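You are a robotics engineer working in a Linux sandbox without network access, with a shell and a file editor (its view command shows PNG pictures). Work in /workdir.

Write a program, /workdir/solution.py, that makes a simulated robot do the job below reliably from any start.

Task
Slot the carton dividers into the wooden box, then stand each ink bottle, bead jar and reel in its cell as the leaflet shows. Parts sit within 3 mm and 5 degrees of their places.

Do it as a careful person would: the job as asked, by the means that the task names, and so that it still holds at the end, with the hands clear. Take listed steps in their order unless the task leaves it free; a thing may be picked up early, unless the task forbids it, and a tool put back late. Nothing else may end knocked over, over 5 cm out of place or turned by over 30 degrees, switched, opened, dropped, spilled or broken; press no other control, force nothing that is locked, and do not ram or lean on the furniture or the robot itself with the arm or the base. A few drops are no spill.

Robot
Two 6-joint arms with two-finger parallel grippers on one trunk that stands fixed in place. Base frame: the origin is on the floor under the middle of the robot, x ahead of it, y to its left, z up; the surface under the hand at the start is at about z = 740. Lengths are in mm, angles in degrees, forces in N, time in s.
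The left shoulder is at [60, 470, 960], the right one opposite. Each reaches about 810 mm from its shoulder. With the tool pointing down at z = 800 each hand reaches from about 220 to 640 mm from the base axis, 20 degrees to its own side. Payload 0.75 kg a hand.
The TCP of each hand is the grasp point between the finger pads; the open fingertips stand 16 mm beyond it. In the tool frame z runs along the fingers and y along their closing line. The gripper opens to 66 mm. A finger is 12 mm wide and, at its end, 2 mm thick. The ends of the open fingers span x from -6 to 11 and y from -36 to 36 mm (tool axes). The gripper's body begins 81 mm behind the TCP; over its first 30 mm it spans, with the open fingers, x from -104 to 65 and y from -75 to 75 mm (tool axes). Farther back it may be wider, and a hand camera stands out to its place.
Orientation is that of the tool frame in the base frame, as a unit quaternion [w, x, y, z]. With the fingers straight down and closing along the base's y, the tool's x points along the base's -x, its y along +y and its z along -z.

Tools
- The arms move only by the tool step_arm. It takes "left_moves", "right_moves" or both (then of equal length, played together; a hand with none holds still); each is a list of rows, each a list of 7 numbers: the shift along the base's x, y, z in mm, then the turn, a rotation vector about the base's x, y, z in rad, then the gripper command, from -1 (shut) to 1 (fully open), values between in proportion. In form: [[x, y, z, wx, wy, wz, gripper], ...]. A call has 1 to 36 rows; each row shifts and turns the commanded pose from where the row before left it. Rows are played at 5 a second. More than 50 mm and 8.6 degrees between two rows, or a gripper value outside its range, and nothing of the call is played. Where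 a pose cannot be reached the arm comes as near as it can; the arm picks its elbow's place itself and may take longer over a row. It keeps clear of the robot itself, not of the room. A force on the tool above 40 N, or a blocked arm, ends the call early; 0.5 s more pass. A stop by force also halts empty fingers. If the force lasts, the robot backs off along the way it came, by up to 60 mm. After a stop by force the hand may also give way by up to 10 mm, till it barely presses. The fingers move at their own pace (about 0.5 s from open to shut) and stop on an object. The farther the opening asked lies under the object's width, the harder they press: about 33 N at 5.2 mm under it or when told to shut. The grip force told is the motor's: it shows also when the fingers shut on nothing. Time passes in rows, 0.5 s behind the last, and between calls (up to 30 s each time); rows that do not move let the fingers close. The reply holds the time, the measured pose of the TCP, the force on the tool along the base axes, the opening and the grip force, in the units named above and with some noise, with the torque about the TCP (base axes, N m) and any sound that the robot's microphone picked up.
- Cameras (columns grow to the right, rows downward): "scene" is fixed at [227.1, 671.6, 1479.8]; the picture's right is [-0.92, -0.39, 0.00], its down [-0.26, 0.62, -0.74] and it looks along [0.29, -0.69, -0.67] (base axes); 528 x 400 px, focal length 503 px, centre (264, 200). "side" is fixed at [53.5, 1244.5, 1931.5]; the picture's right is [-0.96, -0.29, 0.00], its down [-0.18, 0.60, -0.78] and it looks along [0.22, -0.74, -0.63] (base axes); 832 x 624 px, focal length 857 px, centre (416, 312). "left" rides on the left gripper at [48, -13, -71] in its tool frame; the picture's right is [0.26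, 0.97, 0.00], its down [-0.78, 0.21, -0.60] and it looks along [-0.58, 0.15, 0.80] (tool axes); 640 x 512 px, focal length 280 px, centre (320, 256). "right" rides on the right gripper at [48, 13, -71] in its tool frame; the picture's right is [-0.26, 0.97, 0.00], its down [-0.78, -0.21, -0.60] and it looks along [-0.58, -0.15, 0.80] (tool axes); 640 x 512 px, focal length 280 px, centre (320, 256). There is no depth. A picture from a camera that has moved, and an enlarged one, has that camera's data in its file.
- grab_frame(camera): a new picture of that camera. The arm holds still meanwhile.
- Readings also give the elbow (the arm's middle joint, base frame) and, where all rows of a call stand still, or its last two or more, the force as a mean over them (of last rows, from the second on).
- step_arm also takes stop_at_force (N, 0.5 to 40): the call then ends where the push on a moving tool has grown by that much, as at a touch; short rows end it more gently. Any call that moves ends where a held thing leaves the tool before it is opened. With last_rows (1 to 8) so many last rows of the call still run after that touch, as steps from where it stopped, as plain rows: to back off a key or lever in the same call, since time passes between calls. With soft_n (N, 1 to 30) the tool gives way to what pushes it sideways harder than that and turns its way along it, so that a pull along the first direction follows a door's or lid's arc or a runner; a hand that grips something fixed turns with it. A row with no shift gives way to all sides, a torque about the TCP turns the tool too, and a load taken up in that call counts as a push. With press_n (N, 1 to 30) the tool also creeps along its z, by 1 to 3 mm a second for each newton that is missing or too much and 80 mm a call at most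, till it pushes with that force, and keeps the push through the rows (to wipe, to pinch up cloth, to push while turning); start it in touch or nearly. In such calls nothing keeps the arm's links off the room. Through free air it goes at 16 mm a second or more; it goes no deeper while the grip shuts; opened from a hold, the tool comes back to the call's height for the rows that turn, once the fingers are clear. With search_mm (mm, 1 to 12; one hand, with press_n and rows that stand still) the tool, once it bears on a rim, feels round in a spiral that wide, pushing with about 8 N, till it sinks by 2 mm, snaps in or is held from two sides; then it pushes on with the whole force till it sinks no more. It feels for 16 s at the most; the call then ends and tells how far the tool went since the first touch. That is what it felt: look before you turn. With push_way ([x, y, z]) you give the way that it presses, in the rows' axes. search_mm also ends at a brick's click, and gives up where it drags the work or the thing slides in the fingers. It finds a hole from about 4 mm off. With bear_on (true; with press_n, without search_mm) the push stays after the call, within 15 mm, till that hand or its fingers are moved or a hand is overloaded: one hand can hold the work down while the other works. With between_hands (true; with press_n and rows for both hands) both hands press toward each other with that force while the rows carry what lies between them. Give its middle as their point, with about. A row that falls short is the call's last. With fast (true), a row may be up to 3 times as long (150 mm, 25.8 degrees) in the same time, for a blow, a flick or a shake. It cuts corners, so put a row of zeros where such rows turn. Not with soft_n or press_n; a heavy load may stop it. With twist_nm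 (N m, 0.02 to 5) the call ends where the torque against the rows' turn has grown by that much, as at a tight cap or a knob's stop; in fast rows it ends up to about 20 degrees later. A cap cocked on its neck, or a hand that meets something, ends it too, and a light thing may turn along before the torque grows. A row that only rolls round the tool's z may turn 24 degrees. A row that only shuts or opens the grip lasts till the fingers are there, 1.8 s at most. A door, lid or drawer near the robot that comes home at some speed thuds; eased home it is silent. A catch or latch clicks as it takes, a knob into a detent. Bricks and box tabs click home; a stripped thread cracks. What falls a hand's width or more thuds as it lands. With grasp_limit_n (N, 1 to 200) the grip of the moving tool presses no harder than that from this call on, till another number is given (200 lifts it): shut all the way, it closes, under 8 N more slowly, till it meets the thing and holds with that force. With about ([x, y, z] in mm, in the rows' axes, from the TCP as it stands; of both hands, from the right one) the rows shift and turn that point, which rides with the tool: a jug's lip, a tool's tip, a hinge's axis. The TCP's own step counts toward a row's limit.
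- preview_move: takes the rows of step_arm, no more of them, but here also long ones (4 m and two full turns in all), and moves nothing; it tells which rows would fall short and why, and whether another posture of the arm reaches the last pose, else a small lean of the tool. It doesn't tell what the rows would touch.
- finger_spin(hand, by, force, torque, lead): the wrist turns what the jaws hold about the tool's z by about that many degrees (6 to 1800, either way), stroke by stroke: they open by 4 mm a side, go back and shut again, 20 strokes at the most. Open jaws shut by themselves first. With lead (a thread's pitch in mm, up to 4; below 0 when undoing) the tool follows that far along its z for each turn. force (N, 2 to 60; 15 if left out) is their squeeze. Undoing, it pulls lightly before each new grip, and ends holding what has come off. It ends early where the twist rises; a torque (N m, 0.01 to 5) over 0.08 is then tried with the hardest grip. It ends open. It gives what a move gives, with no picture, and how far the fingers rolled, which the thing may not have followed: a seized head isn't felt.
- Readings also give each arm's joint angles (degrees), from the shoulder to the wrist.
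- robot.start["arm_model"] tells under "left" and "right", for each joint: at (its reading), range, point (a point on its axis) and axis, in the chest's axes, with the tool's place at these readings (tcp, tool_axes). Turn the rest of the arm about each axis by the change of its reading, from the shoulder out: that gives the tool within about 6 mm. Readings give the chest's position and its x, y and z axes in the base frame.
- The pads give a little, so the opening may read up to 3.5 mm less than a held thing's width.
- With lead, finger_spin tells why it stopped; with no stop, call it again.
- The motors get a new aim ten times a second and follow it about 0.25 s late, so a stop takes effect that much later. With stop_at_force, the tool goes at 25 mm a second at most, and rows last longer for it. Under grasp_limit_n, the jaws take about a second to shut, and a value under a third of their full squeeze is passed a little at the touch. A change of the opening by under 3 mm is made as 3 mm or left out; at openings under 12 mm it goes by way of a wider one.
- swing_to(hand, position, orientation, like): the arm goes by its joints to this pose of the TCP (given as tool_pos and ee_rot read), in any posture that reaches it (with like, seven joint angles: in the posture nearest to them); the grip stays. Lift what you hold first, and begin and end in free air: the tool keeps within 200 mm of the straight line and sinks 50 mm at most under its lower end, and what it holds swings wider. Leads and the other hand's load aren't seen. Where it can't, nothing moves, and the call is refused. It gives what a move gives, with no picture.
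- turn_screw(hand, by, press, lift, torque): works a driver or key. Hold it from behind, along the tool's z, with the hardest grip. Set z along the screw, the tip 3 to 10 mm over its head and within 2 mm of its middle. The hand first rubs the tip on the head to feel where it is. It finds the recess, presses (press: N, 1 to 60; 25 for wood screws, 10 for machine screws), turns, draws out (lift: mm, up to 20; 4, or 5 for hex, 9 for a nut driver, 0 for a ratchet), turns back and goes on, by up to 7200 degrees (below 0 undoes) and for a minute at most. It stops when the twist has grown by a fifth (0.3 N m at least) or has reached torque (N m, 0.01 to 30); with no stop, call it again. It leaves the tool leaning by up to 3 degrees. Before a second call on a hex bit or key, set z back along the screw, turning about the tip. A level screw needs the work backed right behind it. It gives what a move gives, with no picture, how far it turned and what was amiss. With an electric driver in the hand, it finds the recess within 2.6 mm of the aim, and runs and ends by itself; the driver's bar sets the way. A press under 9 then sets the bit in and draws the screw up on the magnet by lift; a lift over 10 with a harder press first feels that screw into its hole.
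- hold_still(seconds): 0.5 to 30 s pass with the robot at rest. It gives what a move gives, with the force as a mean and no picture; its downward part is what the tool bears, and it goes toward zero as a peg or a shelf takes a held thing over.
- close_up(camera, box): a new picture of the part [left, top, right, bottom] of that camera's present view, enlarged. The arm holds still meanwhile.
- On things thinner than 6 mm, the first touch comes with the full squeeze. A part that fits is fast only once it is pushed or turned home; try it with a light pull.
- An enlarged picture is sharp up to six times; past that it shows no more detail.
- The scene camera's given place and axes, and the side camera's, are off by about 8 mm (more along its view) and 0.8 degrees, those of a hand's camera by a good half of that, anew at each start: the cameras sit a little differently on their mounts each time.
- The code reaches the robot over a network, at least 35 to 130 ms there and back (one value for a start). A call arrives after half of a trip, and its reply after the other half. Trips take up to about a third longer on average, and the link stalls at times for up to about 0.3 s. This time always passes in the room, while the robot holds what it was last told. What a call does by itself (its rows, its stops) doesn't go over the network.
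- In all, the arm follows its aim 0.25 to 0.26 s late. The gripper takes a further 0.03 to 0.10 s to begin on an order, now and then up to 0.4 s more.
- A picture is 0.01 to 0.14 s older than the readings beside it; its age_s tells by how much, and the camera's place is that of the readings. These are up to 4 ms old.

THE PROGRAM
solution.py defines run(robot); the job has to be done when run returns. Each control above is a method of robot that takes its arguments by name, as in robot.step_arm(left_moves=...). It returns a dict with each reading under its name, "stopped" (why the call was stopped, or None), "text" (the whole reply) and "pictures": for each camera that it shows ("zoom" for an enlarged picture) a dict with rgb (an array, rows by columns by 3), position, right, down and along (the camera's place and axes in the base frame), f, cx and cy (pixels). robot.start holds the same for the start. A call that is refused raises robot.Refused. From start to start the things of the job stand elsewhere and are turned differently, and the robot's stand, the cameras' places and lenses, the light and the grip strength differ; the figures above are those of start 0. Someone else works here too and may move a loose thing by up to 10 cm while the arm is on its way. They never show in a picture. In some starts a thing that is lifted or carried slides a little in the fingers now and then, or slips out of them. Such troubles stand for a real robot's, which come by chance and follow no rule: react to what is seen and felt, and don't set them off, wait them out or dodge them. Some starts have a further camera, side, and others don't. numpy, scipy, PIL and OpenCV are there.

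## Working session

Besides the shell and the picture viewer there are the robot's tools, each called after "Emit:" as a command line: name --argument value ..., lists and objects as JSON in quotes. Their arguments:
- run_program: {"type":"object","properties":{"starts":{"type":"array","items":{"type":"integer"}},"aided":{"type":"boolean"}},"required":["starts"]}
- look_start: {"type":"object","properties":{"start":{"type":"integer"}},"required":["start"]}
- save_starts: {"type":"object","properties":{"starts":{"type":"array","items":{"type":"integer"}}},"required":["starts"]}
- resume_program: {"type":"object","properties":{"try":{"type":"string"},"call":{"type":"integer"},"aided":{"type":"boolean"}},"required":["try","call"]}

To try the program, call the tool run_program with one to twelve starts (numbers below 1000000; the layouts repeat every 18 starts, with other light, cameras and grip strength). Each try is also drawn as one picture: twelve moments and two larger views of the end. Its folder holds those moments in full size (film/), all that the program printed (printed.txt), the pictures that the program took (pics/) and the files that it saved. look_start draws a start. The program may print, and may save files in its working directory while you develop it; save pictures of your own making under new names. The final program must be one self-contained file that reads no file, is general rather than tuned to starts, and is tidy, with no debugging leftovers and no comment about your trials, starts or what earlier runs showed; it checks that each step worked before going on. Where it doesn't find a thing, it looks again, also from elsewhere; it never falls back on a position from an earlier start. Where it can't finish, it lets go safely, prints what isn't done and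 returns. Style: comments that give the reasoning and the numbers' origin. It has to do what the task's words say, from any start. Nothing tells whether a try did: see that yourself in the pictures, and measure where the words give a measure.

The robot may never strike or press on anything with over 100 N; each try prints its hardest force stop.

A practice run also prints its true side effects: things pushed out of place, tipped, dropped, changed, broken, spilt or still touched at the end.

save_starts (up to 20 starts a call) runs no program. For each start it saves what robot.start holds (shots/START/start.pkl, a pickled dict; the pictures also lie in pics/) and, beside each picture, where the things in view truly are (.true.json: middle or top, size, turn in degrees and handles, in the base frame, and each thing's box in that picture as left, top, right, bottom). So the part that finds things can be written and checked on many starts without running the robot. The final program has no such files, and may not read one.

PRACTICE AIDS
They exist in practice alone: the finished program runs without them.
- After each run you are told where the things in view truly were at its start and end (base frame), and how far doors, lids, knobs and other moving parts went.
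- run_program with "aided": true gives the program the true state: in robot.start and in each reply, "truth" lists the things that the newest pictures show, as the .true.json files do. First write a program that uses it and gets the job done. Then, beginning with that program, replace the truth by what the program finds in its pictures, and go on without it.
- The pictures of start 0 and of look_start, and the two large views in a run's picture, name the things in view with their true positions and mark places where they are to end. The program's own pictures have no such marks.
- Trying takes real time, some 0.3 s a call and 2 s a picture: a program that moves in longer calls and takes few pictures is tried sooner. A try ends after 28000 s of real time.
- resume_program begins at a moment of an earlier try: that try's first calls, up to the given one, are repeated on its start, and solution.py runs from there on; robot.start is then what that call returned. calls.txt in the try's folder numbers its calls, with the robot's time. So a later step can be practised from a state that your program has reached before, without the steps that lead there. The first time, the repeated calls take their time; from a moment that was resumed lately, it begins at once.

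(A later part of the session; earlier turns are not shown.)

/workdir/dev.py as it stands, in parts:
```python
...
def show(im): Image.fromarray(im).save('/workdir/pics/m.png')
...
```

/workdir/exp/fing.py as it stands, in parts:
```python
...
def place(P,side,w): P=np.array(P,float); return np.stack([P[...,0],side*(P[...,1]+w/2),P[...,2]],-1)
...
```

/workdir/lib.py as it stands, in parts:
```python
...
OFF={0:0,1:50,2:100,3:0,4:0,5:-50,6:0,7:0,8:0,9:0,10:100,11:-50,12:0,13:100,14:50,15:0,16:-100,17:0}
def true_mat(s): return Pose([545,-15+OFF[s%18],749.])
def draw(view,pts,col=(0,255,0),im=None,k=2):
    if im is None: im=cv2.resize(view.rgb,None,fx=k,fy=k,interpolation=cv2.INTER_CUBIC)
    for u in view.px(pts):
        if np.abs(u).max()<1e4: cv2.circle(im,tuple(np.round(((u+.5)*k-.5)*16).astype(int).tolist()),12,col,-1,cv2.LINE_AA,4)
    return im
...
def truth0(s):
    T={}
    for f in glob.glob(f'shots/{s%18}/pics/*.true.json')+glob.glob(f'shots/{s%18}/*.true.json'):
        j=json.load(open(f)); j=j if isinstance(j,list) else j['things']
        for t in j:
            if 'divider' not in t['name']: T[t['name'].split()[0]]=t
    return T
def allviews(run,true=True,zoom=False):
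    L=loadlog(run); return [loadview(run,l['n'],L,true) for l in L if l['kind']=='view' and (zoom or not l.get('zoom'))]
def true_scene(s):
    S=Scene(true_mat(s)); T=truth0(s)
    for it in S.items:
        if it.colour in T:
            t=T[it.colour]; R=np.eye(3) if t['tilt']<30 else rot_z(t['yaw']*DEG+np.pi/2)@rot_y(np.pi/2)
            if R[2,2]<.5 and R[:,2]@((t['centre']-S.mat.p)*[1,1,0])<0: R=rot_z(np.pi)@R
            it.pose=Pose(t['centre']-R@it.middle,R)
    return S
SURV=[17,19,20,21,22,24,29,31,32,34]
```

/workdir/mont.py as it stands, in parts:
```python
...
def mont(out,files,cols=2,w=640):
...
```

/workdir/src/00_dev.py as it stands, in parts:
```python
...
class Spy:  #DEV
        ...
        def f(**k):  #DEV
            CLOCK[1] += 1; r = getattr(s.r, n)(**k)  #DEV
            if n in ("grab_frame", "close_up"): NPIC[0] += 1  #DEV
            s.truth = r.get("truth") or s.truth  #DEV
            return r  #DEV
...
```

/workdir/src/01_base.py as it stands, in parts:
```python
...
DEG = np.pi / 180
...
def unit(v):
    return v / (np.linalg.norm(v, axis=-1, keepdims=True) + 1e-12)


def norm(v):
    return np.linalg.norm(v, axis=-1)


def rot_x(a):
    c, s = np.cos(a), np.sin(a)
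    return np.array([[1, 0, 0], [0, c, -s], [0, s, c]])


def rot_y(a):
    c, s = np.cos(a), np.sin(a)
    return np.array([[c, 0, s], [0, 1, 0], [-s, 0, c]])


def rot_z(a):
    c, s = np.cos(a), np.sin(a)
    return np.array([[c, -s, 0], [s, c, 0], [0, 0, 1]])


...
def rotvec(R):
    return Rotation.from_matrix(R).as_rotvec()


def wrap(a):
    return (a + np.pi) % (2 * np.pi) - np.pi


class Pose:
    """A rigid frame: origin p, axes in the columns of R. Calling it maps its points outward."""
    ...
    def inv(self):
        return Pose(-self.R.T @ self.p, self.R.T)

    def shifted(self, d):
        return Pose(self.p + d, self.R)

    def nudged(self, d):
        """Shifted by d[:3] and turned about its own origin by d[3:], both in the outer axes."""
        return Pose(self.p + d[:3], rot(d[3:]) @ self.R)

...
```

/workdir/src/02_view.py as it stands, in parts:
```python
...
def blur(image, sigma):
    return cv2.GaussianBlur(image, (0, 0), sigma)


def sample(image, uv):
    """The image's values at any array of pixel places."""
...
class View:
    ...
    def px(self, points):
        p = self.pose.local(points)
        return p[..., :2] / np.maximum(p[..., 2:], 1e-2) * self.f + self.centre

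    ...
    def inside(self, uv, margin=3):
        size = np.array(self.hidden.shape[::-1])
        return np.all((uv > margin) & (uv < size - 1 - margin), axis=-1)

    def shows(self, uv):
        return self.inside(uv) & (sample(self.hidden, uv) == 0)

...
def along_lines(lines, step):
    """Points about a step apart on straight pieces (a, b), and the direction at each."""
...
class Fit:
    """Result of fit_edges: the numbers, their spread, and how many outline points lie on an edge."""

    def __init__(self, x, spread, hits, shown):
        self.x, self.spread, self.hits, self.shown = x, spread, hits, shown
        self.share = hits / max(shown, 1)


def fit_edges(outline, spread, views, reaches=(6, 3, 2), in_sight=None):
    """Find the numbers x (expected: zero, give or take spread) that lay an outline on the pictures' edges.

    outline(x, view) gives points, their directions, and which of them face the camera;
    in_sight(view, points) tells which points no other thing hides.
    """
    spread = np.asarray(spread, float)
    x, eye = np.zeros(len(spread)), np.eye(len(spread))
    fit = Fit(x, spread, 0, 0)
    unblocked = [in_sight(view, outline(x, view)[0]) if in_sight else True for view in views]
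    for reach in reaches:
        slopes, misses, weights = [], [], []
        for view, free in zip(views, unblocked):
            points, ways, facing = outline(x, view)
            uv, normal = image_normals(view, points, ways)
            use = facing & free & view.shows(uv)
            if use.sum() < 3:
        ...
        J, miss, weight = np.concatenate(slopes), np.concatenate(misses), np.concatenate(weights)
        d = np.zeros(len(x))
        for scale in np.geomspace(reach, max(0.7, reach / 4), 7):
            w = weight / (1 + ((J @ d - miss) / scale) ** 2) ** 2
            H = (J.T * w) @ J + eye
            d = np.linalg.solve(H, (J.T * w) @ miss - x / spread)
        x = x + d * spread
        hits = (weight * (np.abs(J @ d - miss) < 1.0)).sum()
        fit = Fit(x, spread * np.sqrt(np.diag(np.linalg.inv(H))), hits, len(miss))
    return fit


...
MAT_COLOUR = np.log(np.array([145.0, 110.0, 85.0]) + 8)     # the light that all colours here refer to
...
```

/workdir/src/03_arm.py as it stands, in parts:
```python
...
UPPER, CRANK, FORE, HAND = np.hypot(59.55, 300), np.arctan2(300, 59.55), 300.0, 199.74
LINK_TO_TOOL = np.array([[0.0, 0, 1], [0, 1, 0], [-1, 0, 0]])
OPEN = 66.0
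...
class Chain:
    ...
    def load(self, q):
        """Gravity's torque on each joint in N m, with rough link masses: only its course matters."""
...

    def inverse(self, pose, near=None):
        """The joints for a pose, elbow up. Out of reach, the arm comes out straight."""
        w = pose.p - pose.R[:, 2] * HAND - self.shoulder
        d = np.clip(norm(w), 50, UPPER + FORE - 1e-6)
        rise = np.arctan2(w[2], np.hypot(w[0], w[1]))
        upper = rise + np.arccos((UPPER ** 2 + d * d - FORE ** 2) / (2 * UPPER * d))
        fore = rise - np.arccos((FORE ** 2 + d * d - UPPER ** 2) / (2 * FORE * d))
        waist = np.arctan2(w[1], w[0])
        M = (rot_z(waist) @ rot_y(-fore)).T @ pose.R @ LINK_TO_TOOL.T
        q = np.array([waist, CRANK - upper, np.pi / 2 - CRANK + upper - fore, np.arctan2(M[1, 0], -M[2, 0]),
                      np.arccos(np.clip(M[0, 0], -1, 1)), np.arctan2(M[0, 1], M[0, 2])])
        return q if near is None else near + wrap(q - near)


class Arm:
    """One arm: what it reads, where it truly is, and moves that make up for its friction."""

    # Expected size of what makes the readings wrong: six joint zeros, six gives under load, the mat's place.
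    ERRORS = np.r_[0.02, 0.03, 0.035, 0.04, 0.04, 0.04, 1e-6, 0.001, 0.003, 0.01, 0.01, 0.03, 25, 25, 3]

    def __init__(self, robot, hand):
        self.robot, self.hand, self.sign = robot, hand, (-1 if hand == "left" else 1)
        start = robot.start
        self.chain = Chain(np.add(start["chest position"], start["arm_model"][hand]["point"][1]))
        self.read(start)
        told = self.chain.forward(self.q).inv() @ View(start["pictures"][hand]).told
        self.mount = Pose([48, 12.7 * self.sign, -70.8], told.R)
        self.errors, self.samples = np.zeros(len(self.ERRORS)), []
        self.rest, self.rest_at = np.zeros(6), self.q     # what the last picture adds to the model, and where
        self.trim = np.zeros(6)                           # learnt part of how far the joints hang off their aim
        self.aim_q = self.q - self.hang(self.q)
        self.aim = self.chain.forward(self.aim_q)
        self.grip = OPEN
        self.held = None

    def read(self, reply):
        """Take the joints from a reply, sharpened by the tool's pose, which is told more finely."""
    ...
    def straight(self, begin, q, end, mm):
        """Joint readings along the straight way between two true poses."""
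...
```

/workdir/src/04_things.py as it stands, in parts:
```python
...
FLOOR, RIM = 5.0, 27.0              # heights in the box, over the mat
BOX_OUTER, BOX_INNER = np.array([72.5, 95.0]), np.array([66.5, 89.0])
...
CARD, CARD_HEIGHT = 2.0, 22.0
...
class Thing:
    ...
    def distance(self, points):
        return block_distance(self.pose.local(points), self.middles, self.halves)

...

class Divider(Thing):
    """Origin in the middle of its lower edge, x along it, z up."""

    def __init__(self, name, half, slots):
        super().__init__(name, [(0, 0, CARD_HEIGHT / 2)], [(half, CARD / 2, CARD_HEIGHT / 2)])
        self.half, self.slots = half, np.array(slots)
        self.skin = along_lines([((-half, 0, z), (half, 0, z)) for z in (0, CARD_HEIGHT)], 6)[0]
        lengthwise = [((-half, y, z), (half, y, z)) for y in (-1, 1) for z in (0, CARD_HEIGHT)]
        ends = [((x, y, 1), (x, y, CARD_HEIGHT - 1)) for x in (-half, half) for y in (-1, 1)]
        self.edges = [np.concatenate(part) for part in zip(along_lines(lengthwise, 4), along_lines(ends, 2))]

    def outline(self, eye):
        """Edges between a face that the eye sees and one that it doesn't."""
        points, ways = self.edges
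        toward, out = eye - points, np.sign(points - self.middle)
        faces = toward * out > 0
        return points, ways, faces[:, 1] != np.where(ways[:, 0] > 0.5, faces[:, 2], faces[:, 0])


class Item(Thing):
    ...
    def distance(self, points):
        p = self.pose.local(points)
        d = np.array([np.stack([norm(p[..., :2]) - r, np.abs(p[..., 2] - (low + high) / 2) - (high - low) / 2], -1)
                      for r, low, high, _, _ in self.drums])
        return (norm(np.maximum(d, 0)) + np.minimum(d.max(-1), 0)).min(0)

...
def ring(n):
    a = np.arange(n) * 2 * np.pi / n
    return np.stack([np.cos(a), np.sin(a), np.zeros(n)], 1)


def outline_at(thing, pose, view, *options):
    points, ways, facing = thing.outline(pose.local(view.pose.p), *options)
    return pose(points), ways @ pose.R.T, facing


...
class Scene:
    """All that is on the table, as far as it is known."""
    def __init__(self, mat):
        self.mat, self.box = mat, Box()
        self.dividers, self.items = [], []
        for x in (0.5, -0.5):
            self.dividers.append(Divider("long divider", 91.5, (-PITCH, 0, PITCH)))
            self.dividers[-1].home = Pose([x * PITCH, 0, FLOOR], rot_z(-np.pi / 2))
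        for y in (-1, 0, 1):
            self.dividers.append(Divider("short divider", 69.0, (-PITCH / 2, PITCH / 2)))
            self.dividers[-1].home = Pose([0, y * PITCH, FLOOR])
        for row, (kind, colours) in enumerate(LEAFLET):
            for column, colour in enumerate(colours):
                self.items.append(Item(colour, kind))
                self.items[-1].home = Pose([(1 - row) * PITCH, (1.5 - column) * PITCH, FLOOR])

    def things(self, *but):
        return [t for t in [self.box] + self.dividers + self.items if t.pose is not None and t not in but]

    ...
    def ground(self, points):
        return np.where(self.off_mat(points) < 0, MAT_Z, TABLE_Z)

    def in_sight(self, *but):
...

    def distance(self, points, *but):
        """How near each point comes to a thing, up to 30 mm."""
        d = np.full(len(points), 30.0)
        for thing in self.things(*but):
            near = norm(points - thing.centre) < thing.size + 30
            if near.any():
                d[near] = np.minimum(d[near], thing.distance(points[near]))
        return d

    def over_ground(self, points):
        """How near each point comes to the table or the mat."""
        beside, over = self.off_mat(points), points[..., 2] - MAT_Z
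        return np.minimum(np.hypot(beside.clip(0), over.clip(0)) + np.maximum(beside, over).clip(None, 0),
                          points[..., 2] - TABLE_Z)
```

```bash
cd /workdir && sed -i 's/Pose(\[545,-15+OFF/Pose([544.7,-15.25+OFF/' lib.py && cat > src/05_find.py <<'E'
# ---------------------------------------------------------------- finding the things

# Median colours under the light of MAT_COLOUR.
COLOURS = {"red": (130, 32, 23), "yellow": (214, 157, 43), "green": (46, 85, 42), "blue": (43, 56, 108),
           "pink": (205, 133, 154), "teal": (58, 106, 96), "purple": (110, 70, 116), "orange": (175, 92, 37),
           "white": (190, 169, 151), "brown": (95, 57, 38), "grey": (115, 105, 99), "black": (44, 40, 40),
           "long divider": (42, 62, 55), "short divider": (120, 87, 33), "wood": (225, 180, 125), "wall": (160, 58, 48)}
SHADES = np.array([[1, 0, 1 / 3], [-1, 1, 1 / 3], [0, -1, 1 / 3]], np.float32)     # to two tints and a level


def colour_gap(log, colour):
    """Squared distance in spreads: shade changes the level much, sheen the saturation, neither the hue."""
    own = np.log(np.float32(COLOURS[colour]) + 8) @ SHADES
    d, strength = log @ SHADES - own, norm(own[:2])
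    hue = own[:2] / strength
    return (((d[..., 0] * hue[0] + d[..., 1] * hue[1]) / (0.04 + 0.2 * strength)) ** 2
            + ((d[..., 0] * hue[1] - d[..., 1] * hue[0]) / (0.04 + 0.07 * strength)) ** 2 + (d[..., 2] / 0.36) ** 2)


def colour_match(log, colour):
    return np.clip(1.4 - colour_gap(log, colour) / 8, 0, 1)


def lying(heading):
    """Axes of an item on its side, with its top toward the heading."""
    return rot_z(heading) @ rot_y(np.pi / 2)


def fit_on_ground(scene, thing, pose, views, mm, reaches, rise=1e-3):
    """Refine the pose of a thing that rests on something level. Gives the pose and the fit."""
    centre = Pose(pose(thing.middle), pose.R)

    def placed(x):
        return centre.nudged(np.r_[x[:3], 0, 0, x[3]]) @ Pose(-thing.middle)
    fit = fit_edges(lambda x, view: outline_at(thing, placed(x), view), [mm, mm, rise, mm / thing.size],
                    views, reaches, scene.in_sight(thing))
    return placed(fit.x), fit


def colours_within(scene, item, pose, views):
    """The item's median colour in each picture that shows a good part of it."""
    points = pose(np.concatenate([ring(8) * 8 + Z * z for z in np.linspace(6, item.height - 4, 6)]))
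    found = []
    for view in views:
        uv = view.px(points)
        use = view.shows(uv) & scene.in_sight(item)(view, points)
        if use.sum() > 10:
            found.append(np.median(sample(view.log, uv[use]), 0) - view.light)
    return np.array(found).reshape(-1, 3)


class Finder:
    """Searches located pictures. Colours, laid on a chart of the table, tell where; outlines decide."""

    CELL = 2.5

    def __init__(self, scene, views):
        self.scene, self.views, self.layers = scene, views, {}
        x, y = np.meshgrid(np.arange(-330, 270, self.CELL), np.arange(-540, 540, self.CELL), indexing="ij")
        self.places = scene.mat(np.stack([x, y, 0 * x], -1))
        self.places[..., 2] = scene.ground(self.places)
        self.smooth = [blur(view.log, 0.8) - np.float32(view.light) for view in views]

    def layer(self, height):
        """For each picture: where the chart's places at that height are in it, and how much it counts there."""
        if height not in self.layers:
            points = self.places + Z * height
            self.layers[height] = [(uv, view.shows(uv) * np.clip(2 - norm(points - view.pose.p) / 320, 0, 1))
                                   for view in self.views for uv in [view.px(points).astype(np.float32)]]
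        return self.layers[height]

    def chart(self, height, images, judge):
        total, weights = np.zeros(self.places.shape[:2], np.float32), 0.1
        for (uv, weight), image in zip(self.layer(height), images):
            total[weight > 0] += judge(sample(image, uv[weight > 0])) * weight[weight > 0]
            weights = weights + weight
        return np.float32(total / weights)

    def colour_chart(self, colour, height):
        return self.chart(height, self.smooth, lambda log: colour_match(log, colour))

    def best_match(self, patterns, yaws):
        """Lay patterns (chart, points, weight) on their charts: the best score and yaw at each place."""
        best, best_yaw, half = np.full(self.places.shape[:2], -9.0), np.zeros(self.places.shape[:2]), 56
        for yaw in yaws:
            score = 0
            for chart, points, weight in patterns:
                kernel = np.zeros((2 * half + 1, 2 * half + 1), np.float32)
                np.add.at(kernel, tuple(np.round(points @ rot_z(yaw).T / self.CELL + half).astype(int).T[:2]), weight / len(points))
                score = score + cv2.filter2D(chart, -1, kernel, borderType=cv2.BORDER_CONSTANT)
            best_yaw[score > best] = yaw
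            best = np.maximum(best, score)
        return best, best_yaw

    def peaks(self, score, yaw, count, least):
        for _ in range(count):
            at = np.unravel_index(score.argmax(), score.shape)
            if score[at] > least:
                yield Pose(self.places[at], self.scene.mat.R @ rot_z(yaw[at]))
            score = np.where(norm(self.places - self.places[at]) < 20, -9, score)

    def box(self):
        box, (x, y) = self.scene.box, (BOX_OUTER + BOX_INNER) / 2
        front = along_lines([((-x, -y, 0), (-x, y, 0))], 4)[0]
        others = along_lines([((x, -y, 0), (x, y, 0)), ((-x, y, 0), (x, y, 0)), ((-x, -y, 0), (x, -y, 0))], 4)[0]
        wood = self.chart(RIM, self.smooth, lambda log: colour_match(log, "wood") * (log[..., 0] > MAT_COLOUR[0] + 0.2))
        patterns = [(self.colour_chart("wall", RIM), front, 1.0),
                    (wood, np.r_[others, others * 1.1], np.repeat([2.0, -2.0], len(others)))]
        for pose in self.peaks(*self.best_match(patterns, np.arange(-180, 180, 3) * DEG), 3, 0.5):
            pose, fit = fit_on_ground(self.scene, box, pose, self.views, 3, (4, 3, 2))
            if fit.share > 0.6 and fit.hits > 150:
                box.pose = pose
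                return

    def dividers(self, wanted):
        for name in {d.name for d in wanted}:
            left = [d for d in wanted if d.name == name]
            half = left[0].half
            line = np.outer(np.arange(-half - 14, half + 15, 2), X)
            chart = self.colour_chart(name, 6) + self.colour_chart(name, 16)
            weight = np.r_[np.where(np.abs(line[:, 0]) < half, 1.5, -1.5), np.full(2 * len(line), -0.4)]
            match = self.best_match([(chart, np.r_[line, line + 9 * Y, line - 9 * Y], weight)], np.arange(-180, 0, 2) * DEG)
            for pose in self.peaks(*match, 12, 0.25):
                if left and self.scene.distance(pose([left[0].middle]))[0] > 3:
                    pose, fit = fit_on_ground(self.scene, left[0], pose, self.views, 3, (6, 3, 2))
                    if fit.share > 0.6 and fit.hits > 40 and fit.spread[:2].max() < 1:
                        left.pop().pose = pose

    def rim_score(self, item, pose, shifts, mm):
        """For the pose under each shift: the share of its outline with its colour inside and another outside."""
        total, shown = np.zeros(len(shifts)), 8.0
        for view, smooth in zip(self.views, self.smooth):
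            centre = pose(item.middle)
            weight = np.clip(2 - norm(centre - view.pose.p) / 320, 0, 1)
            if weight > 0 and view.inside(view.px(centre), -60):
                points, ways, facing = outline_at(item, pose, view, 16)
                points, out = points[facing], unit(np.cross(ways, view.pose.p - points))[facing]
                out *= mm * np.sign(((points - centre) * out).sum(1, keepdims=True))
                within, outside = view.px(np.stack([points - out, points + out])[:, None] + shifts[:, None])
                use, colour = view.shows(within) * view.shows(outside) * weight, sample(smooth, within)
                step = np.clip((norm(colour - sample(smooth, outside)) - 0.05) / 0.25, 0, 1)
                total, shown = total + (use * step * colour_match(colour, item.colour)).sum(1), shown + use.sum(1)
        return total / shown

    def guesses(self, item, likely, attitudes):
        """The best few poses on the likely cells of the chart, which are taken tile by tile."""
        cells, found = np.argwhere(likely), []
        tiles = cells[:, 0] // 16 * 1000 + cells[:, 1] // 16
        for tile in np.unique(tiles):
            places = self.places[tuple(cells[tiles == tile].T)]
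            for R in attitudes:
                rise = item.height / 2 if R[2, 2] > 0.5 else item.radius
                pose = Pose(places.mean(0) + Z * rise - R @ item.middle, R)
                score = self.rim_score(item, pose, places - places.mean(0), 2.5)
                found.append((score.max(), pose.shifted(places[score.argmax()] - places.mean(0))))
        return [pose for score, pose in sorted(found, key=lambda f: -f[0])[:4] if score > 0.3]

    def judged(self, item, pose):
        pose, fit = fit_on_ground(self.scene, item, pose, self.views, 3, (6, 3, 2))
        colours = colours_within(self.scene, item, pose, self.views)
        if not len(colours) or self.scene.distance(pose([item.middle]), item)[0] < 12:
            return 0, pose
        gaps = {other.colour: np.median(colour_gap(colours, other.colour)) for other in self.scene.items}
        if gaps[item.colour] > min(gaps.values()) + 0.7:
            return 0, pose
        return (fit.hits / (fit.shown + 8) + self.rim_score(item, pose, np.zeros((1, 3)), 1.5)[0]) / 2, pose

    def items(self, wanted, enough=0.6):
        steps = [blur(norm(smooth - blur(smooth, 2.5)), 9) for smooth in self.smooth]
        near_edges = self.chart(16, steps, lambda step: step > 0.012)       # an even surface gives 0.008
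        for item in sorted(wanted, key=lambda item: item.kind == "reel"):
            # Standing or lying, an item fills a ball 16 mm over the ground.
            chart = blur(self.colour_chart(item.colour, 16), 2.5) * (near_edges > 0.4)
            likely = chart > max(0.3, 0.6 * chart.max())
            likely[likely] = self.scene.distance(self.places[likely] + 16 * Z, item) > 10
            best = (0, None)
            turn = 360 if item.kind == "bottle" else 180
            for attitudes in ([np.eye(3)], [lying(a * DEG) for a in range(0, turn, 15)]):
                if best[0] < 0.75:
                    best = max([best] + [self.judged(item, pose) for pose in self.guesses(item, likely, attitudes)],
                               key=lambda found: found[0])
                likely[::2] = likely[:, ::2] = False
            item.score = best[0]  #DEV
            if best[0] > enough:
                item.pose = best[1]


E
cat > exp/t7.py <<'E'
from lib import *
import time
for s in map(int,sys.argv[1:]) if sys.argv[1:] else SURV:
    V=allviews(f'runs/008_start{s}'); T=true_scene(s); S=Scene(T.mat); t0=time.time(); F=Finder(S,V)
    F.box(); t1=time.time(); F.dividers(S.dividers); t2=time.time(); F.items(S.items); t3=time.time()
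    B=S.box.pose
    print(s,'t %.0f %.0f %.0f'%(t1-t0,t2-t1,t3-t2),'box',B and (np.round(B.p[:2]),round(rotvec(B.R)[2]/DEG,1)),'div',[d.pose and round(float(norm(np.r_[(d.pose.p[0]-425)%40-20,d.pose.p[1]-245-OFF[s%18]])),1) for d in S.dividers],'sc',np.array([i.score for i in S.items]),'black',S.items[-1].pose and S.items[-1].centre.round())
    for a,b in zip(S.items,T.items):
        if a.pose is None: print('   MISSING',a.name)
        elif b.pose is not None and (norm(a.centre-b.centre)>1.5 or a.pose.R[:,2]@b.pose.R[:,2]<.99): print('   off',a.name,a.centre,b.centre,a.pose.R[:,2]@b.pose.R[:,2])
E
./py exp/t7.py
```

```text
17 t 2 2 13 box (array([525., -15.]), np.float64(-0.0)) div [0.2, 0.2, 0.1, 1.2, 2.2] sc [0.88 0.78 0.78 0.79 0.59 0.72 0.7  0.88 0.8  0.88 0.7  0.81] black [ 323. -245.  766.]
   MISSING pink jar
19 t 1 1 6 box (array([525.,  35.]), np.float64(0.0)) div [0.2, 0.2, 0.2, 2.7, 2.9] sc [0.9  0.8  0.84 0.91 0.89 0.7  0.83 0.9  0.85 0.88 0.83 0.83] black [ 345. -257.  766.]
20 t 1 1 8 box (array([525.,  85.]), np.float64(-0.0)) div [0.2, 0.1, 0.3, 1.3, 0.1] sc [0.91 0.83 0.79 0.76 0.84 0.67 0.67 0.87 0.86 0.94 0.82 0.  ] black None
   off grey reel [ 398.67 -204.39  775.  ] [ 539. -262.  775.] 1.0
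   MISSING black reel
21 t 1 1 8 box (array([525., -15.]), np.float64(0.0)) div [0.2, 0.1, 0.1, 1.4, 2.6] sc [0.87 0.88 0.85 0.75 0.87 0.72 0.73 0.85 0.84 0.85 0.75 0.  ] black None
   off pink jar [ 342.91 -284.9   757.  ] [ 343. -285.  757.] -0.9999999276463981
   off grey reel [ 377.03 -373.04  766.  ] [ 654. -366.  775.] 1.0
   MISSING black reel
22 t 1 1 7 box (array([525., -15.]), np.float64(0.0)) div [2.0, 1.8, 0.1, 2.4, 2.6] sc [0.84 0.78 0.86 0.78 0.78 0.67 0.71 0.84 0.79 0.83 0.79 0.  ] black None
   MISSING black reel
24 t 1 1 14 box (array([525., -15.]), np.float64(0.0)) div [0.2, 0.2, 0.1, 2.3, 2.6] sc [0.88 0.72 0.88 0.78 0.88 0.67 0.77 0.86 0.85 0.94 0.73 0.56] black None
   MISSING black reel
29 t 1 1 6 box (array([525., -65.]), np.float64(0.0)) div [1.9, 1.9, 0.1, 2.0, 2.3] sc [0.84 0.76 0.89 0.77 0.88 0.65 0.8  0.88 0.85 0.84 0.82 0.  ] black None
   off grey reel [ 337.49 -307.36  766.  ] [ 640. -420.  775.] 1.0
   MISSING black reel
31 t 1 1 13 box (array([525.,  85.]), np.float64(0.0)) div [0.1, 0.1, 0.3, 1.9, 2.8] sc [0.89 0.77 0.78 0.71 0.46 0.75 0.74 0.85 0.87 0.86 0.76 0.9 ] black [ 348. -185.  756.]
   MISSING pink jar
   off grey reel [ 593.49 -334.23  756.  ] [ 593. -334.  756.] -0.9993709893908149
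32 t 1 1 13 box (array([525.,  35.]), np.float64(0.0)) div [0.2, 0.1, 0.1, 2.6, 3.2] sc [0.9  0.78 0.77 0.76 0.92 0.69 0.76 0.82 0.86 0.92 0.72 0.86] black [ 352. -298.  756.]
34 t 1 1 6 box (array([ 525., -115.]), np.float64(0.0)) div [0.1, 0.1, 0.0, 2.2, 2.2] sc [0.86 0.84 0.77 0.82 0.91 0.76 0.79 0.87 0.89 0.92 0.76 0.84] black [ 285. -391.  766.]
```

```bash
cd /workdir && python3 - <<'E'
t=open('/workdir/lib.py').read()
t=t.replace("    return T\n","""    B={17:(323,-245,766),1:(345,-257,766),2:(398.7,-204.4,775),3:(377,-373,766),11:(337.5,-307.4,766),13:(348,-185,756),14:(352,-298,756),16:(285,-391,766)}
    if s%18 in B: c=B[s%18]; T['black']=dict(centre=np.array(c,float),tilt=90*(c[2]==756),yaw=90)
    return T
""",1)
open('/workdir/lib.py','w').write(t)
E
./py exp/t6.py | grep black; cat > exp/t8.py <<'E'
from lib import *
D=pickle.load(open('exp/col.pkl','rb')); im=np.full((800,1500,3),255,np.uint8)
for n,c in D.items():
    if 'div' in n: continue
    t=c.reshape(-1,3)@SHADES; col=COLOURS.get(n.split()[0],(0,255,255))
    if n!='table': print(n,round(colour_match(c,n.split()[0]).mean(),2),end='; ')
    for a in t[::3]:
        im[int(np.clip(520-a[1]*280,0,799)),int(np.clip(300+a[0]*280,0,740))]=col
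        im[int(np.clip(780-(a[2]-3)*280,0,799)),int(np.clip(1050+a[0]*280,760,1499))]=col
show(im)
E
./py exp/t8.py
```

```text
black reel     [61. 54. 51.] [0.07 0.11 0.14] [0.01 0.04 0.08] [3.67 4.15 4.4 ] med sd [0.01 0.01 0.17]Traceback (most recent call last):
  File "/workdir/exp/t8.py", line 5, in <module>
    t=c.reshape(-1,3)@SHADES; col=COLOURS.get(n.split()[0],(0,255,255))
      ^^^^^^^^^
AttributeError: 'list' object has no attribute 'reshape'
```

View /workdir/pics/m.png

```text
The path /workdir/pics/m.png does not exist. Please provide a valid path.
```

```bash
cd /workdir && sed -i 's/    t=c.reshape/    c=np.array(c); t=c.reshape/' exp/t8.py && sed -i 's/"black": (44, 40, 40)/"black": (57, 50, 48)/' src/05_find.py && ./py exp/t8.py
```

```text
red bottle 0.94; yellow bottle 0.93; green bottle 0.97; blue bottle 0.94; pink jar 0.95; teal jar 0.87; purple jar 0.96; orange jar 0.89; white reel 0.95; brown reel 0.95; grey reel 1.0; black reel 0.99; 
```

View /workdir/pics/m.png

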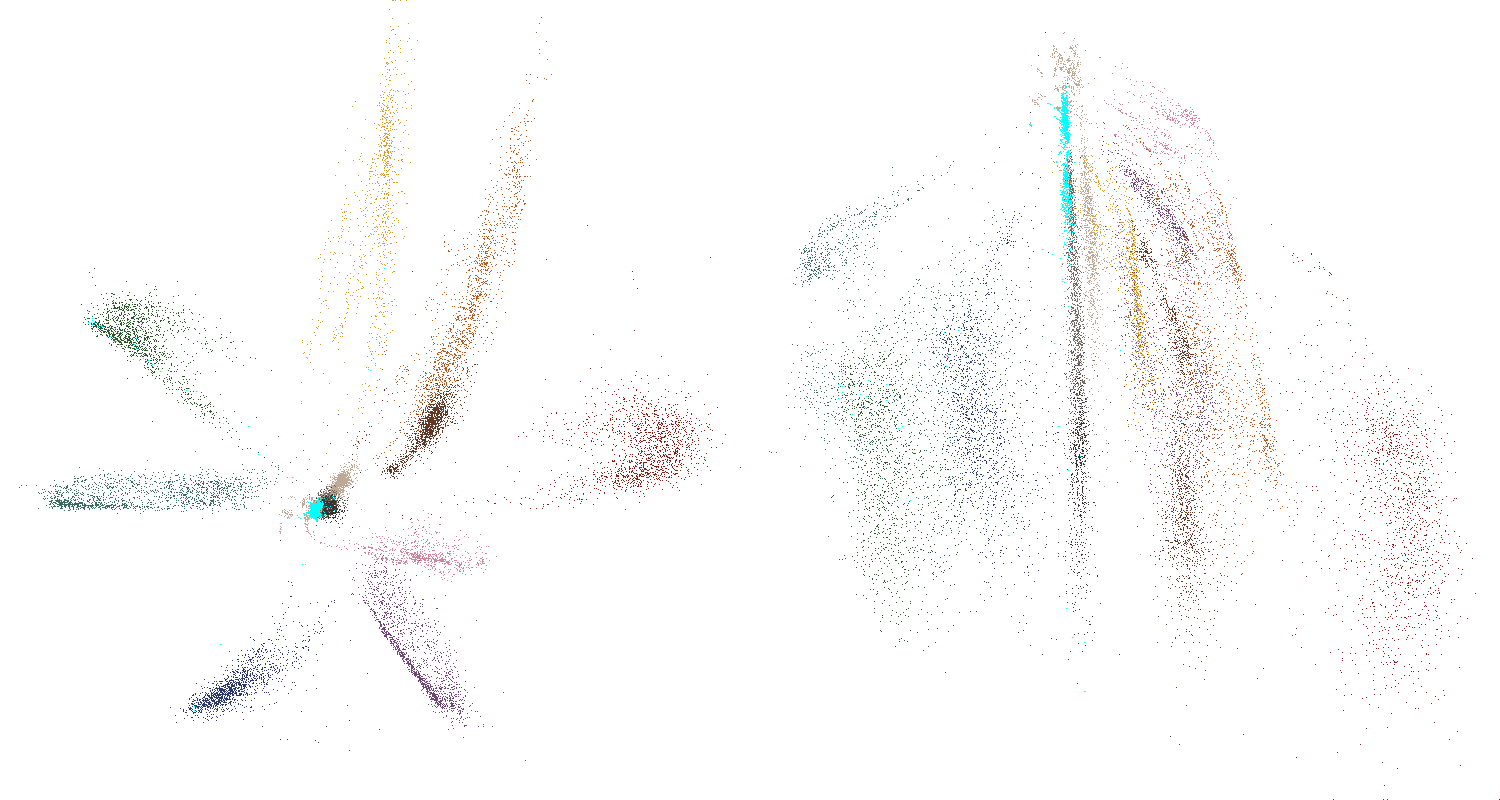

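```bash
cd /workdir && python3 - <<'E'
p='/workdir/src/05_find.py'; t=open(p).read()
a=t.index('def colours_within'); b=t.index('class Finder')
t=t[:a]+'''def shade_fits(scene, item, pose, views):
    """White, grey and black differ by level alone. That is told best where the item is lit as the mat is."""
    if item.colour not in TOP_LEVELS:
        return True
    if pose.R[2, 2] > 0.5:
        points = pose(ring(12) * 8 + Z * item.height)
    else:
        points = pose(np.outer(np.linspace(6, item.height - 6, 12), Z)) + Z * (item.radius - 1)
    gaps = np.zeros(len(TOP_LEVELS))
    for view in views:
        uv = view.px(points)
        use = view.shows(uv) & scene.in_sight(item)(view, points)
        if use.sum() > 5:
            expected = np.minimum(np.array(list(TOP_LEVELS.values())) + view.light.mean(), np.log(255))
            gaps += (expected - np.median(sample(view.log, uv[use]).mean(1))) ** 2 * max(unit(view.pose.p - points[0])[2] - 0.2, 0)
    return gaps[list(TOP_LEVELS).index(item.colour)] <= gaps.min()


'''+t[b:]
a=t.index('        colours = colours_within'); b=t.index('        return (fit.hits / (fit.shown + 8)')
t=t[:a]+'''        if self.scene.distance(pose([item.middle]), item)[0] < 12 or not shade_fits(self.scene, item, pose, self.views):
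            return 0, pose
'''+t[b:]
t=t.replace('SHADES =','TOP_LEVELS = {"white": 5.55, "grey": 5.05, "black": 4.3}\nSHADES =',1)
t=t.replace('(0.04 + 0.2 * strength)','(0.04 + 0.27 * strength)').replace('"pink": (205, 133, 154)','"pink": (212, 145, 164)')
open(p,'w').write(t)
E
cat > exp/t9.py <<'E'
from lib import *
for s in SURV:
    V=allviews(f'runs/008_start{s}'); S=true_scene(s); o=[]
    for it in S.things():
        if it.colour in TOP_LEVELS:
            pose=it.pose; item=it; l=[]
            points = pose(ring(12) * 8 + Z * item.height) if it.stands else pose(np.outer(np.linspace(6, item.height - 6, 12), Z)) + Z * (item.radius - 1)
            for v in V:
                uv=v.px(points); use=v.shows(uv)&S.in_sight(it)(v,points)
                if use.sum()>5: l.append(np.median(sample(v.log,uv[use]).mean(1))-v.light.mean())
            o.append('%s%s %.2f-%.2f'%(it.colour,'' if it.stands else 'L',min(l),max(l)))
    print(s,*o,np.array([v.light.mean() for v in V[5:]]))
s=29;V=allviews(f'runs/008_start{s}'); S=Scene(true_mat(s)); F=Finder(S,V); F.dividers(S.dividers); ims=[]
for v in V[:2]:
    im=None
    for d in S.dividers:
        p,w,f=outline_at(d,d.pose,v); im=draw(v,p[f],im=im,k=3)
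    c=(v.px(S.mat([-10,260,0]))*3).astype(int); ims.append(im[max(c[1]-330,0):c[1]+330,c[0]-400:c[0]+400])
mont('pics/m.png',ims,2,800)
E
./py exp/t9.py
```

```text
17 white 5.35-5.53 greyL 4.86-4.96 black 4.23-4.24 [ 0.21 -0.02  0.19  0.08  0.1 ]
19 white 5.49-5.61 grey 5.04-5.21 black 4.26-4.26 [-0.21 -0.18 -0.13 -0.13 -0.22]
20 white 5.47-5.54 grey 5.08-5.13 black 4.35-4.37 [0.09 0.03 0.12 0.16 0.04]
21 white 5.49-5.56 grey 5.00-5.12 black 4.22-4.35 [-0.1  -0.26 -0.09 -0.13 -0.17]
22 white 5.40-5.47 grey 5.12-5.20 [ 0.17 -0.06  0.16  0.04  0.08]
24 white 5.42-5.56 grey 4.97-5.14 [ 0.03 -0.05  0.12 -0.03 -0.08]
29 white 5.42-5.59 grey 5.01-5.19 black 4.20-4.32 [ 0.01 -0.08  0.01  0.17 -0.04]
31 white 5.44-5.54 greyL 4.98-5.01 blackL 4.03-4.16 [-0.   -0.11  0.02  0.04 -0.05]
32 white 5.53-5.61 greyL 4.83-4.96 blackL 4.17-4.19 [-0.05 -0.07 -0.04 -0.04 -0.04]
34 white 5.47-5.57 grey 4.96-5.13 black 4.10-4.10 [-0.1  -0.19 -0.05 -0.16 -0.19]
```

View /workdir/pics/m.png

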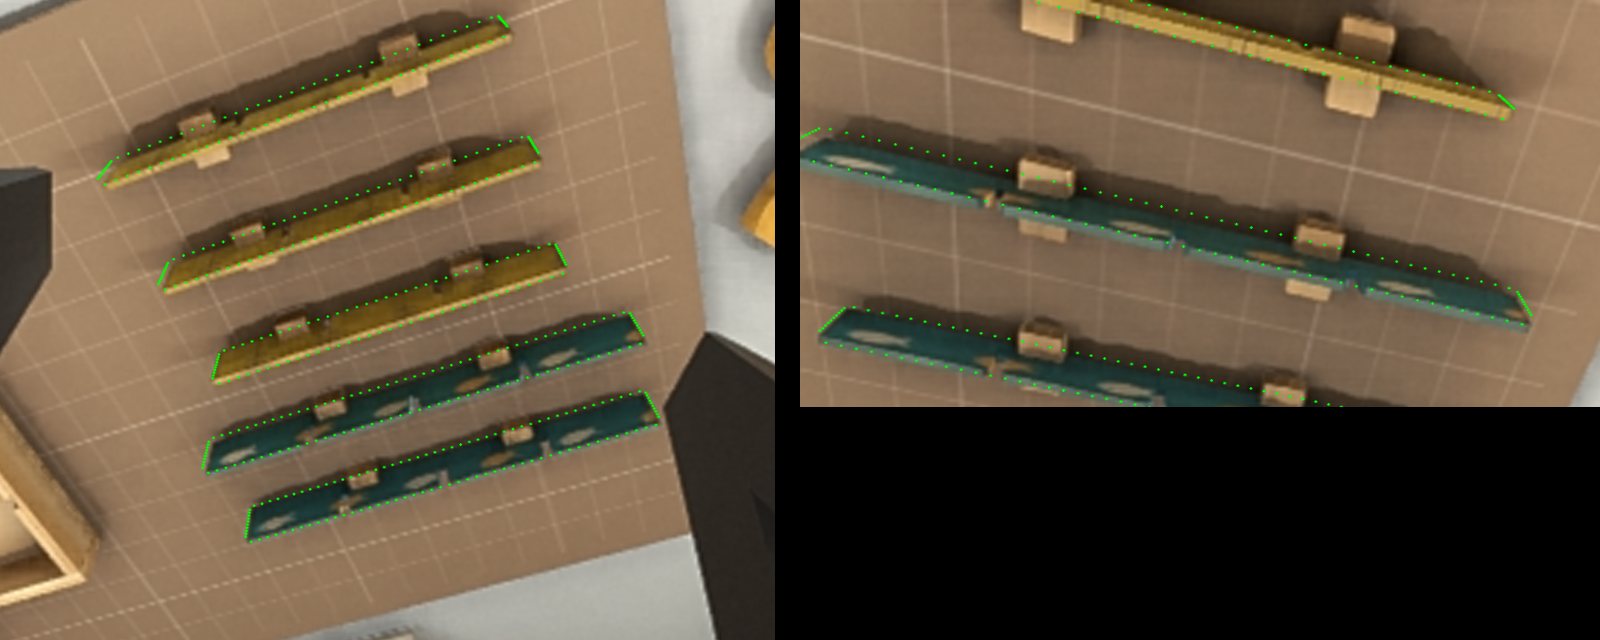

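```bash
cd /workdir && cat > ed.py <<'E'
def sub(f,*pairs):
    import glob
    p=glob.glob(f'/workdir/src/{f}*')[0] if f[0].isdigit() else f; t=open(p).read()
    for a,b in zip(pairs[::2],pairs[1::2]):
        if isinstance(a,tuple): i=t.index(a[0]); j=t.index(a[1],i+1) if a[1] else len(t); t=t[:i]+b+t[j:]
        else:
            assert t.count(a)==1,(t.count(a),a); t=t.replace(a,b)
    open(p,'w').write(t)
E
./py - <<'E'
from ed import sub
sub('04','"""Edges between a face that the eye sees and one that it doesn\'t."""','"""The edges of those faces that the eye sees."""',
 'faces[:, 1] != np.where','faces[:, 1] | np.where',
 ('    def distance(self, points, *but):','    def over_ground'),'''    def distance(self, points, *but, most=30.0):
        """How near each point comes to a thing."""
        d = np.full(len(points), most)
        for thing in self.things(*but) + self.racks:
            near = norm(points - thing.centre) < thing.size + most
            if near.any():
                d[near] = np.minimum(d[near], thing.distance(points[near]))
        return d

''','self.dividers, self.items = [], []','self.dividers, self.items, self.racks = [], [], []',
'class Divider(Thing):','''class Rack(Thing):
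    """The small blocks between which a divider stands at first."""

    def __init__(self, pose):
        super().__init__("rack", [(-35, 0, 4), (35, 0, 4)], [(6.5, 8, 4)] * 2)
        self.pose = pose


class Divider(Thing):''')
sub('05','"white": 5.55, "grey": 5.05, "black": 4.3','"white": 5.52, "grey": 5.08, "black": 4.22',
'''                    pose, fit = fit_on_ground(self.scene, left[0], pose, self.views, 3, (6, 3, 2))
''','''                    # The two edges of its top are easily mistaken for each other, hence several starts.
                    pose = fit_on_ground(self.scene, left[0], pose, self.views, 3, (6, 3))[0]
                    pose, fit = max((fit_on_ground(self.scene, left[0], pose @ Pose(y * Y), self.views, 2, (2, 2))
                                     for y in (-CARD, 0, CARD)), key=lambda found: found[1].hits)
''')
sub('02','''    def __init__(self, x, spread, hits, shown):
        self.x, self.spread, self.hits, self.shown = x, spread, hits, shown
''','''    def __init__(self, x, info, hits, shown):
        self.x, self.info, self.hits, self.shown = x, info, hits, shown
        self.spread = np.sqrt(np.diag(np.linalg.inv(info)))
''','fit = Fit(x, spread, 0, 0)','fit = Fit(x, np.diag(spread ** -2), 0, 0)','Fit(x, spread * np.sqrt(np.diag(np.linalg.inv(H))), hits','Fit(x, H / np.outer(spread, spread), hits')
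sub('03',('    def inverse(self','class Arm'),'''    def inverse(self, pose, near=None):
        """The joints for a pose or an array of poses, elbow up. Out of reach, the arm comes out straight."""
        x, y, z = np.moveaxis(pose.R, -1, 0)
        w = pose.p - z * HAND - self.shoulder
        d = np.clip(norm(w), 50, UPPER + FORE - 1e-6)
        waist, rise = np.arctan2(w[..., 1], w[..., 0]), np.arctan2(w[..., 2], norm(w[..., :2]))
        upper = rise + np.arccos((UPPER ** 2 + d * d - FORE ** 2) / (2 * UPPER * d))
        fore = rise - np.arccos((FORE ** 2 + d * d - UPPER ** 2) / (2 * FORE * d))
        ahead = np.stack([np.cos(fore) * np.cos(waist), np.cos(fore) * np.sin(waist), np.sin(fore)], -1)
        side = np.stack([-np.sin(waist), np.cos(waist), 0 * waist], -1)
        q = np.stack([waist, CRANK - upper, STRAIGHT + upper - fore,
                      np.arctan2(dot(side, z), dot(np.cross(side, ahead), z)), np.arccos(np.clip(dot(ahead, z), -1, 1)),
                      np.arctan2(dot(ahead, y), -dot(ahead, x))], -1)
        return q if near is None else near + wrap(q - near)


''','LINK_TO_TOOL = np','STRAIGHT = np.pi / 2 - CRANK        # the elbow\'s reading when the arm is stretched\nLINK_TO_TOOL = np',
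'        self.held = None\n','        self.held, self.hold = None, None                 # the thing in the fingers, and its pose in the tool\n        self.light = np.zeros(3)\n')
sub('01','def rot_x(a)','def dot(a, b):\n    return (a * b).sum(-1)\n\n\ndef rot_x(a)')
E
./py exp/t7.py
```

```text
17 t 2 2 27 box (array([525., -15.]), np.float64(-0.0)) div [0.1, 0.1, 0.1, 0.2, 0.1] sc [0.88 0.81 0.79 0.8  0.59 0.78 0.72 0.9  0.83 0.88 0.71 0.84] black [ 323. -245.  766.]
   MISSING pink jar
19 t 2 3 10 box (array([525.,  35.]), np.float64(0.0)) div [0.1, 0.1, None, 0.2, 0.1] sc [0.91 0.82 0.86 0.93 0.88 0.74 0.85 0.9  0.85 0.89 0.83 0.84] black [ 345. -257.  766.]
20 t 2 2 12 box (array([525.,  85.]), np.float64(-0.0)) div [0.1, 0.1, 0.1, 0.1, 0.0] sc [0.93 0.85 0.85 0.79 0.83 0.73 0.69 0.88 0.87 0.95 0.75 0.89] black [ 399. -204.  775.]
21 t 2 2 30 box (array([525., -15.]), np.float64(0.0)) div [0.1, 0.1, 0.1, 0.1, 0.2] sc [0.89 0.88 0.89 0.77 0.87 0.79 0.75 0.85 0.84 0.86 0.72 0.79] black [ 377. -373.  766.]
   off pink jar [ 342.91 -284.9   757.  ] [ 343. -285.  757.] -0.9999999276463981
22 t 2 3 16 box (array([525., -15.]), np.float64(0.0)) div [0.1, 0.1, 0.1, 0.1, 0.1] sc [0.86 0.81 0.89 0.8  0.78 0.72 0.72 0.86 0.8  0.83 0.79 0.74] black [ 440. -237.  775.]
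24 t 3 2 26 box (array([525., -15.]), np.float64(0.0)) div [0.0, 0.1, 0.1, 0.2, 0.1] sc [0.9  0.78 0.91 0.8  0.88 0.72 0.78 0.88 0.85 0.94 0.74 0.74] black [ 461. -353.  775.]
29 t 2 3 26 box (array([525., -65.]), np.float64(0.0)) div [0.0, 0.1, 0.1, 0.1, 0.1] sc [0.85 0.8  0.91 0.79 0.86 0.68 0.83 0.89 0.85 0.84 0.75 0.86] black [ 337. -307.  766.]
31 t 2 3 32 box (array([525.,  85.]), np.float64(0.0)) div [0.1, 0.0, 0.1, 0.1, 0.0] sc [0.91 0.8  0.8  0.72 0.5  0.8  0.76 0.87 0.87 0.86 0.76 0.9 ] black [ 348. -185.  756.]
   MISSING pink jar
   off grey reel [ 593.49 -334.23  756.  ] [ 593. -334.  756.] -0.9993709893908149
   off black reel [ 348.35 -185.18  756.  ] [ 348. -185.  756.] -0.9999998264221129
32 t 3 3 26 box (array([525.,  35.]), np.float64(0.0)) div [0.1, 0.1, 0.1, 0.2, 0.1] sc [0.91 0.82 0.78 0.78 0.92 0.75 0.78 0.83 0.87 0.92 0.72 0.87] black [ 353. -298.  756.]
   off black reel [ 352.51 -298.06  756.  ] [ 352. -298.  756.] -0.999996456575257
34 t 3 3 13 box (array([ 525., -115.]), np.float64(0.0)) div [0.0, 0.0, 0.1, 0.1, 0.0] sc [0.88 0.87 0.78 0.84 0.9  0.82 0.82 0.88 0.89 0.92 0.76 0.86] black [ 285. -391.  766.]
```

```bash
cd /workdir && sed -i 's/16:(285,-391,766)}/16:(285,-391,766),4:(440,-237,775),6:(461,-353,775)}/' lib.py && cat > exp/t10.py <<'E'
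from lib import *
ims=[]
for s in (17,31):
    V=allviews(f'runs/008_start{s}'); S=true_scene(s); it=S.items[4]
    for v in V:
        c=v.px(it.centre)
        if v.shows(c):
            f=fit_on_ground(S,it,it.pose,[v],1,(2,))[1]; print(s,round(f.share,2),f.shown,Finder(S,[v]).rim_score(it,it.pose,np.zeros((1,3)),1.5),v.light)
            ims.append(cv2.getRectSubPix(v.rgb,(125,100),tuple(c)))
mont('pics/m.png',ims,5,300)
s=19;V=allviews(f'runs/008_start{s}'); S=Scene(true_mat(s)); d=S.dividers[2]
for x in(445,485,525):
    p,f=fit_on_ground(S,d,Pose([x,295,749],rot_z(-np.pi/2)),V,2,(2,2)); print(f.share,f.hits,f.spread)
E
./py exp/t10.py
```

```text
17 0.84 60 [0.44] [0.26 0.19 0.12]
0.86108565 316.87952 [0.07 0.19 0.   0.  ]
0.8695254 360.85303 [0.08 0.19 0.   0.  ]
0.79894 373.10498 [0.07 0.18 0.   0.  ]
```

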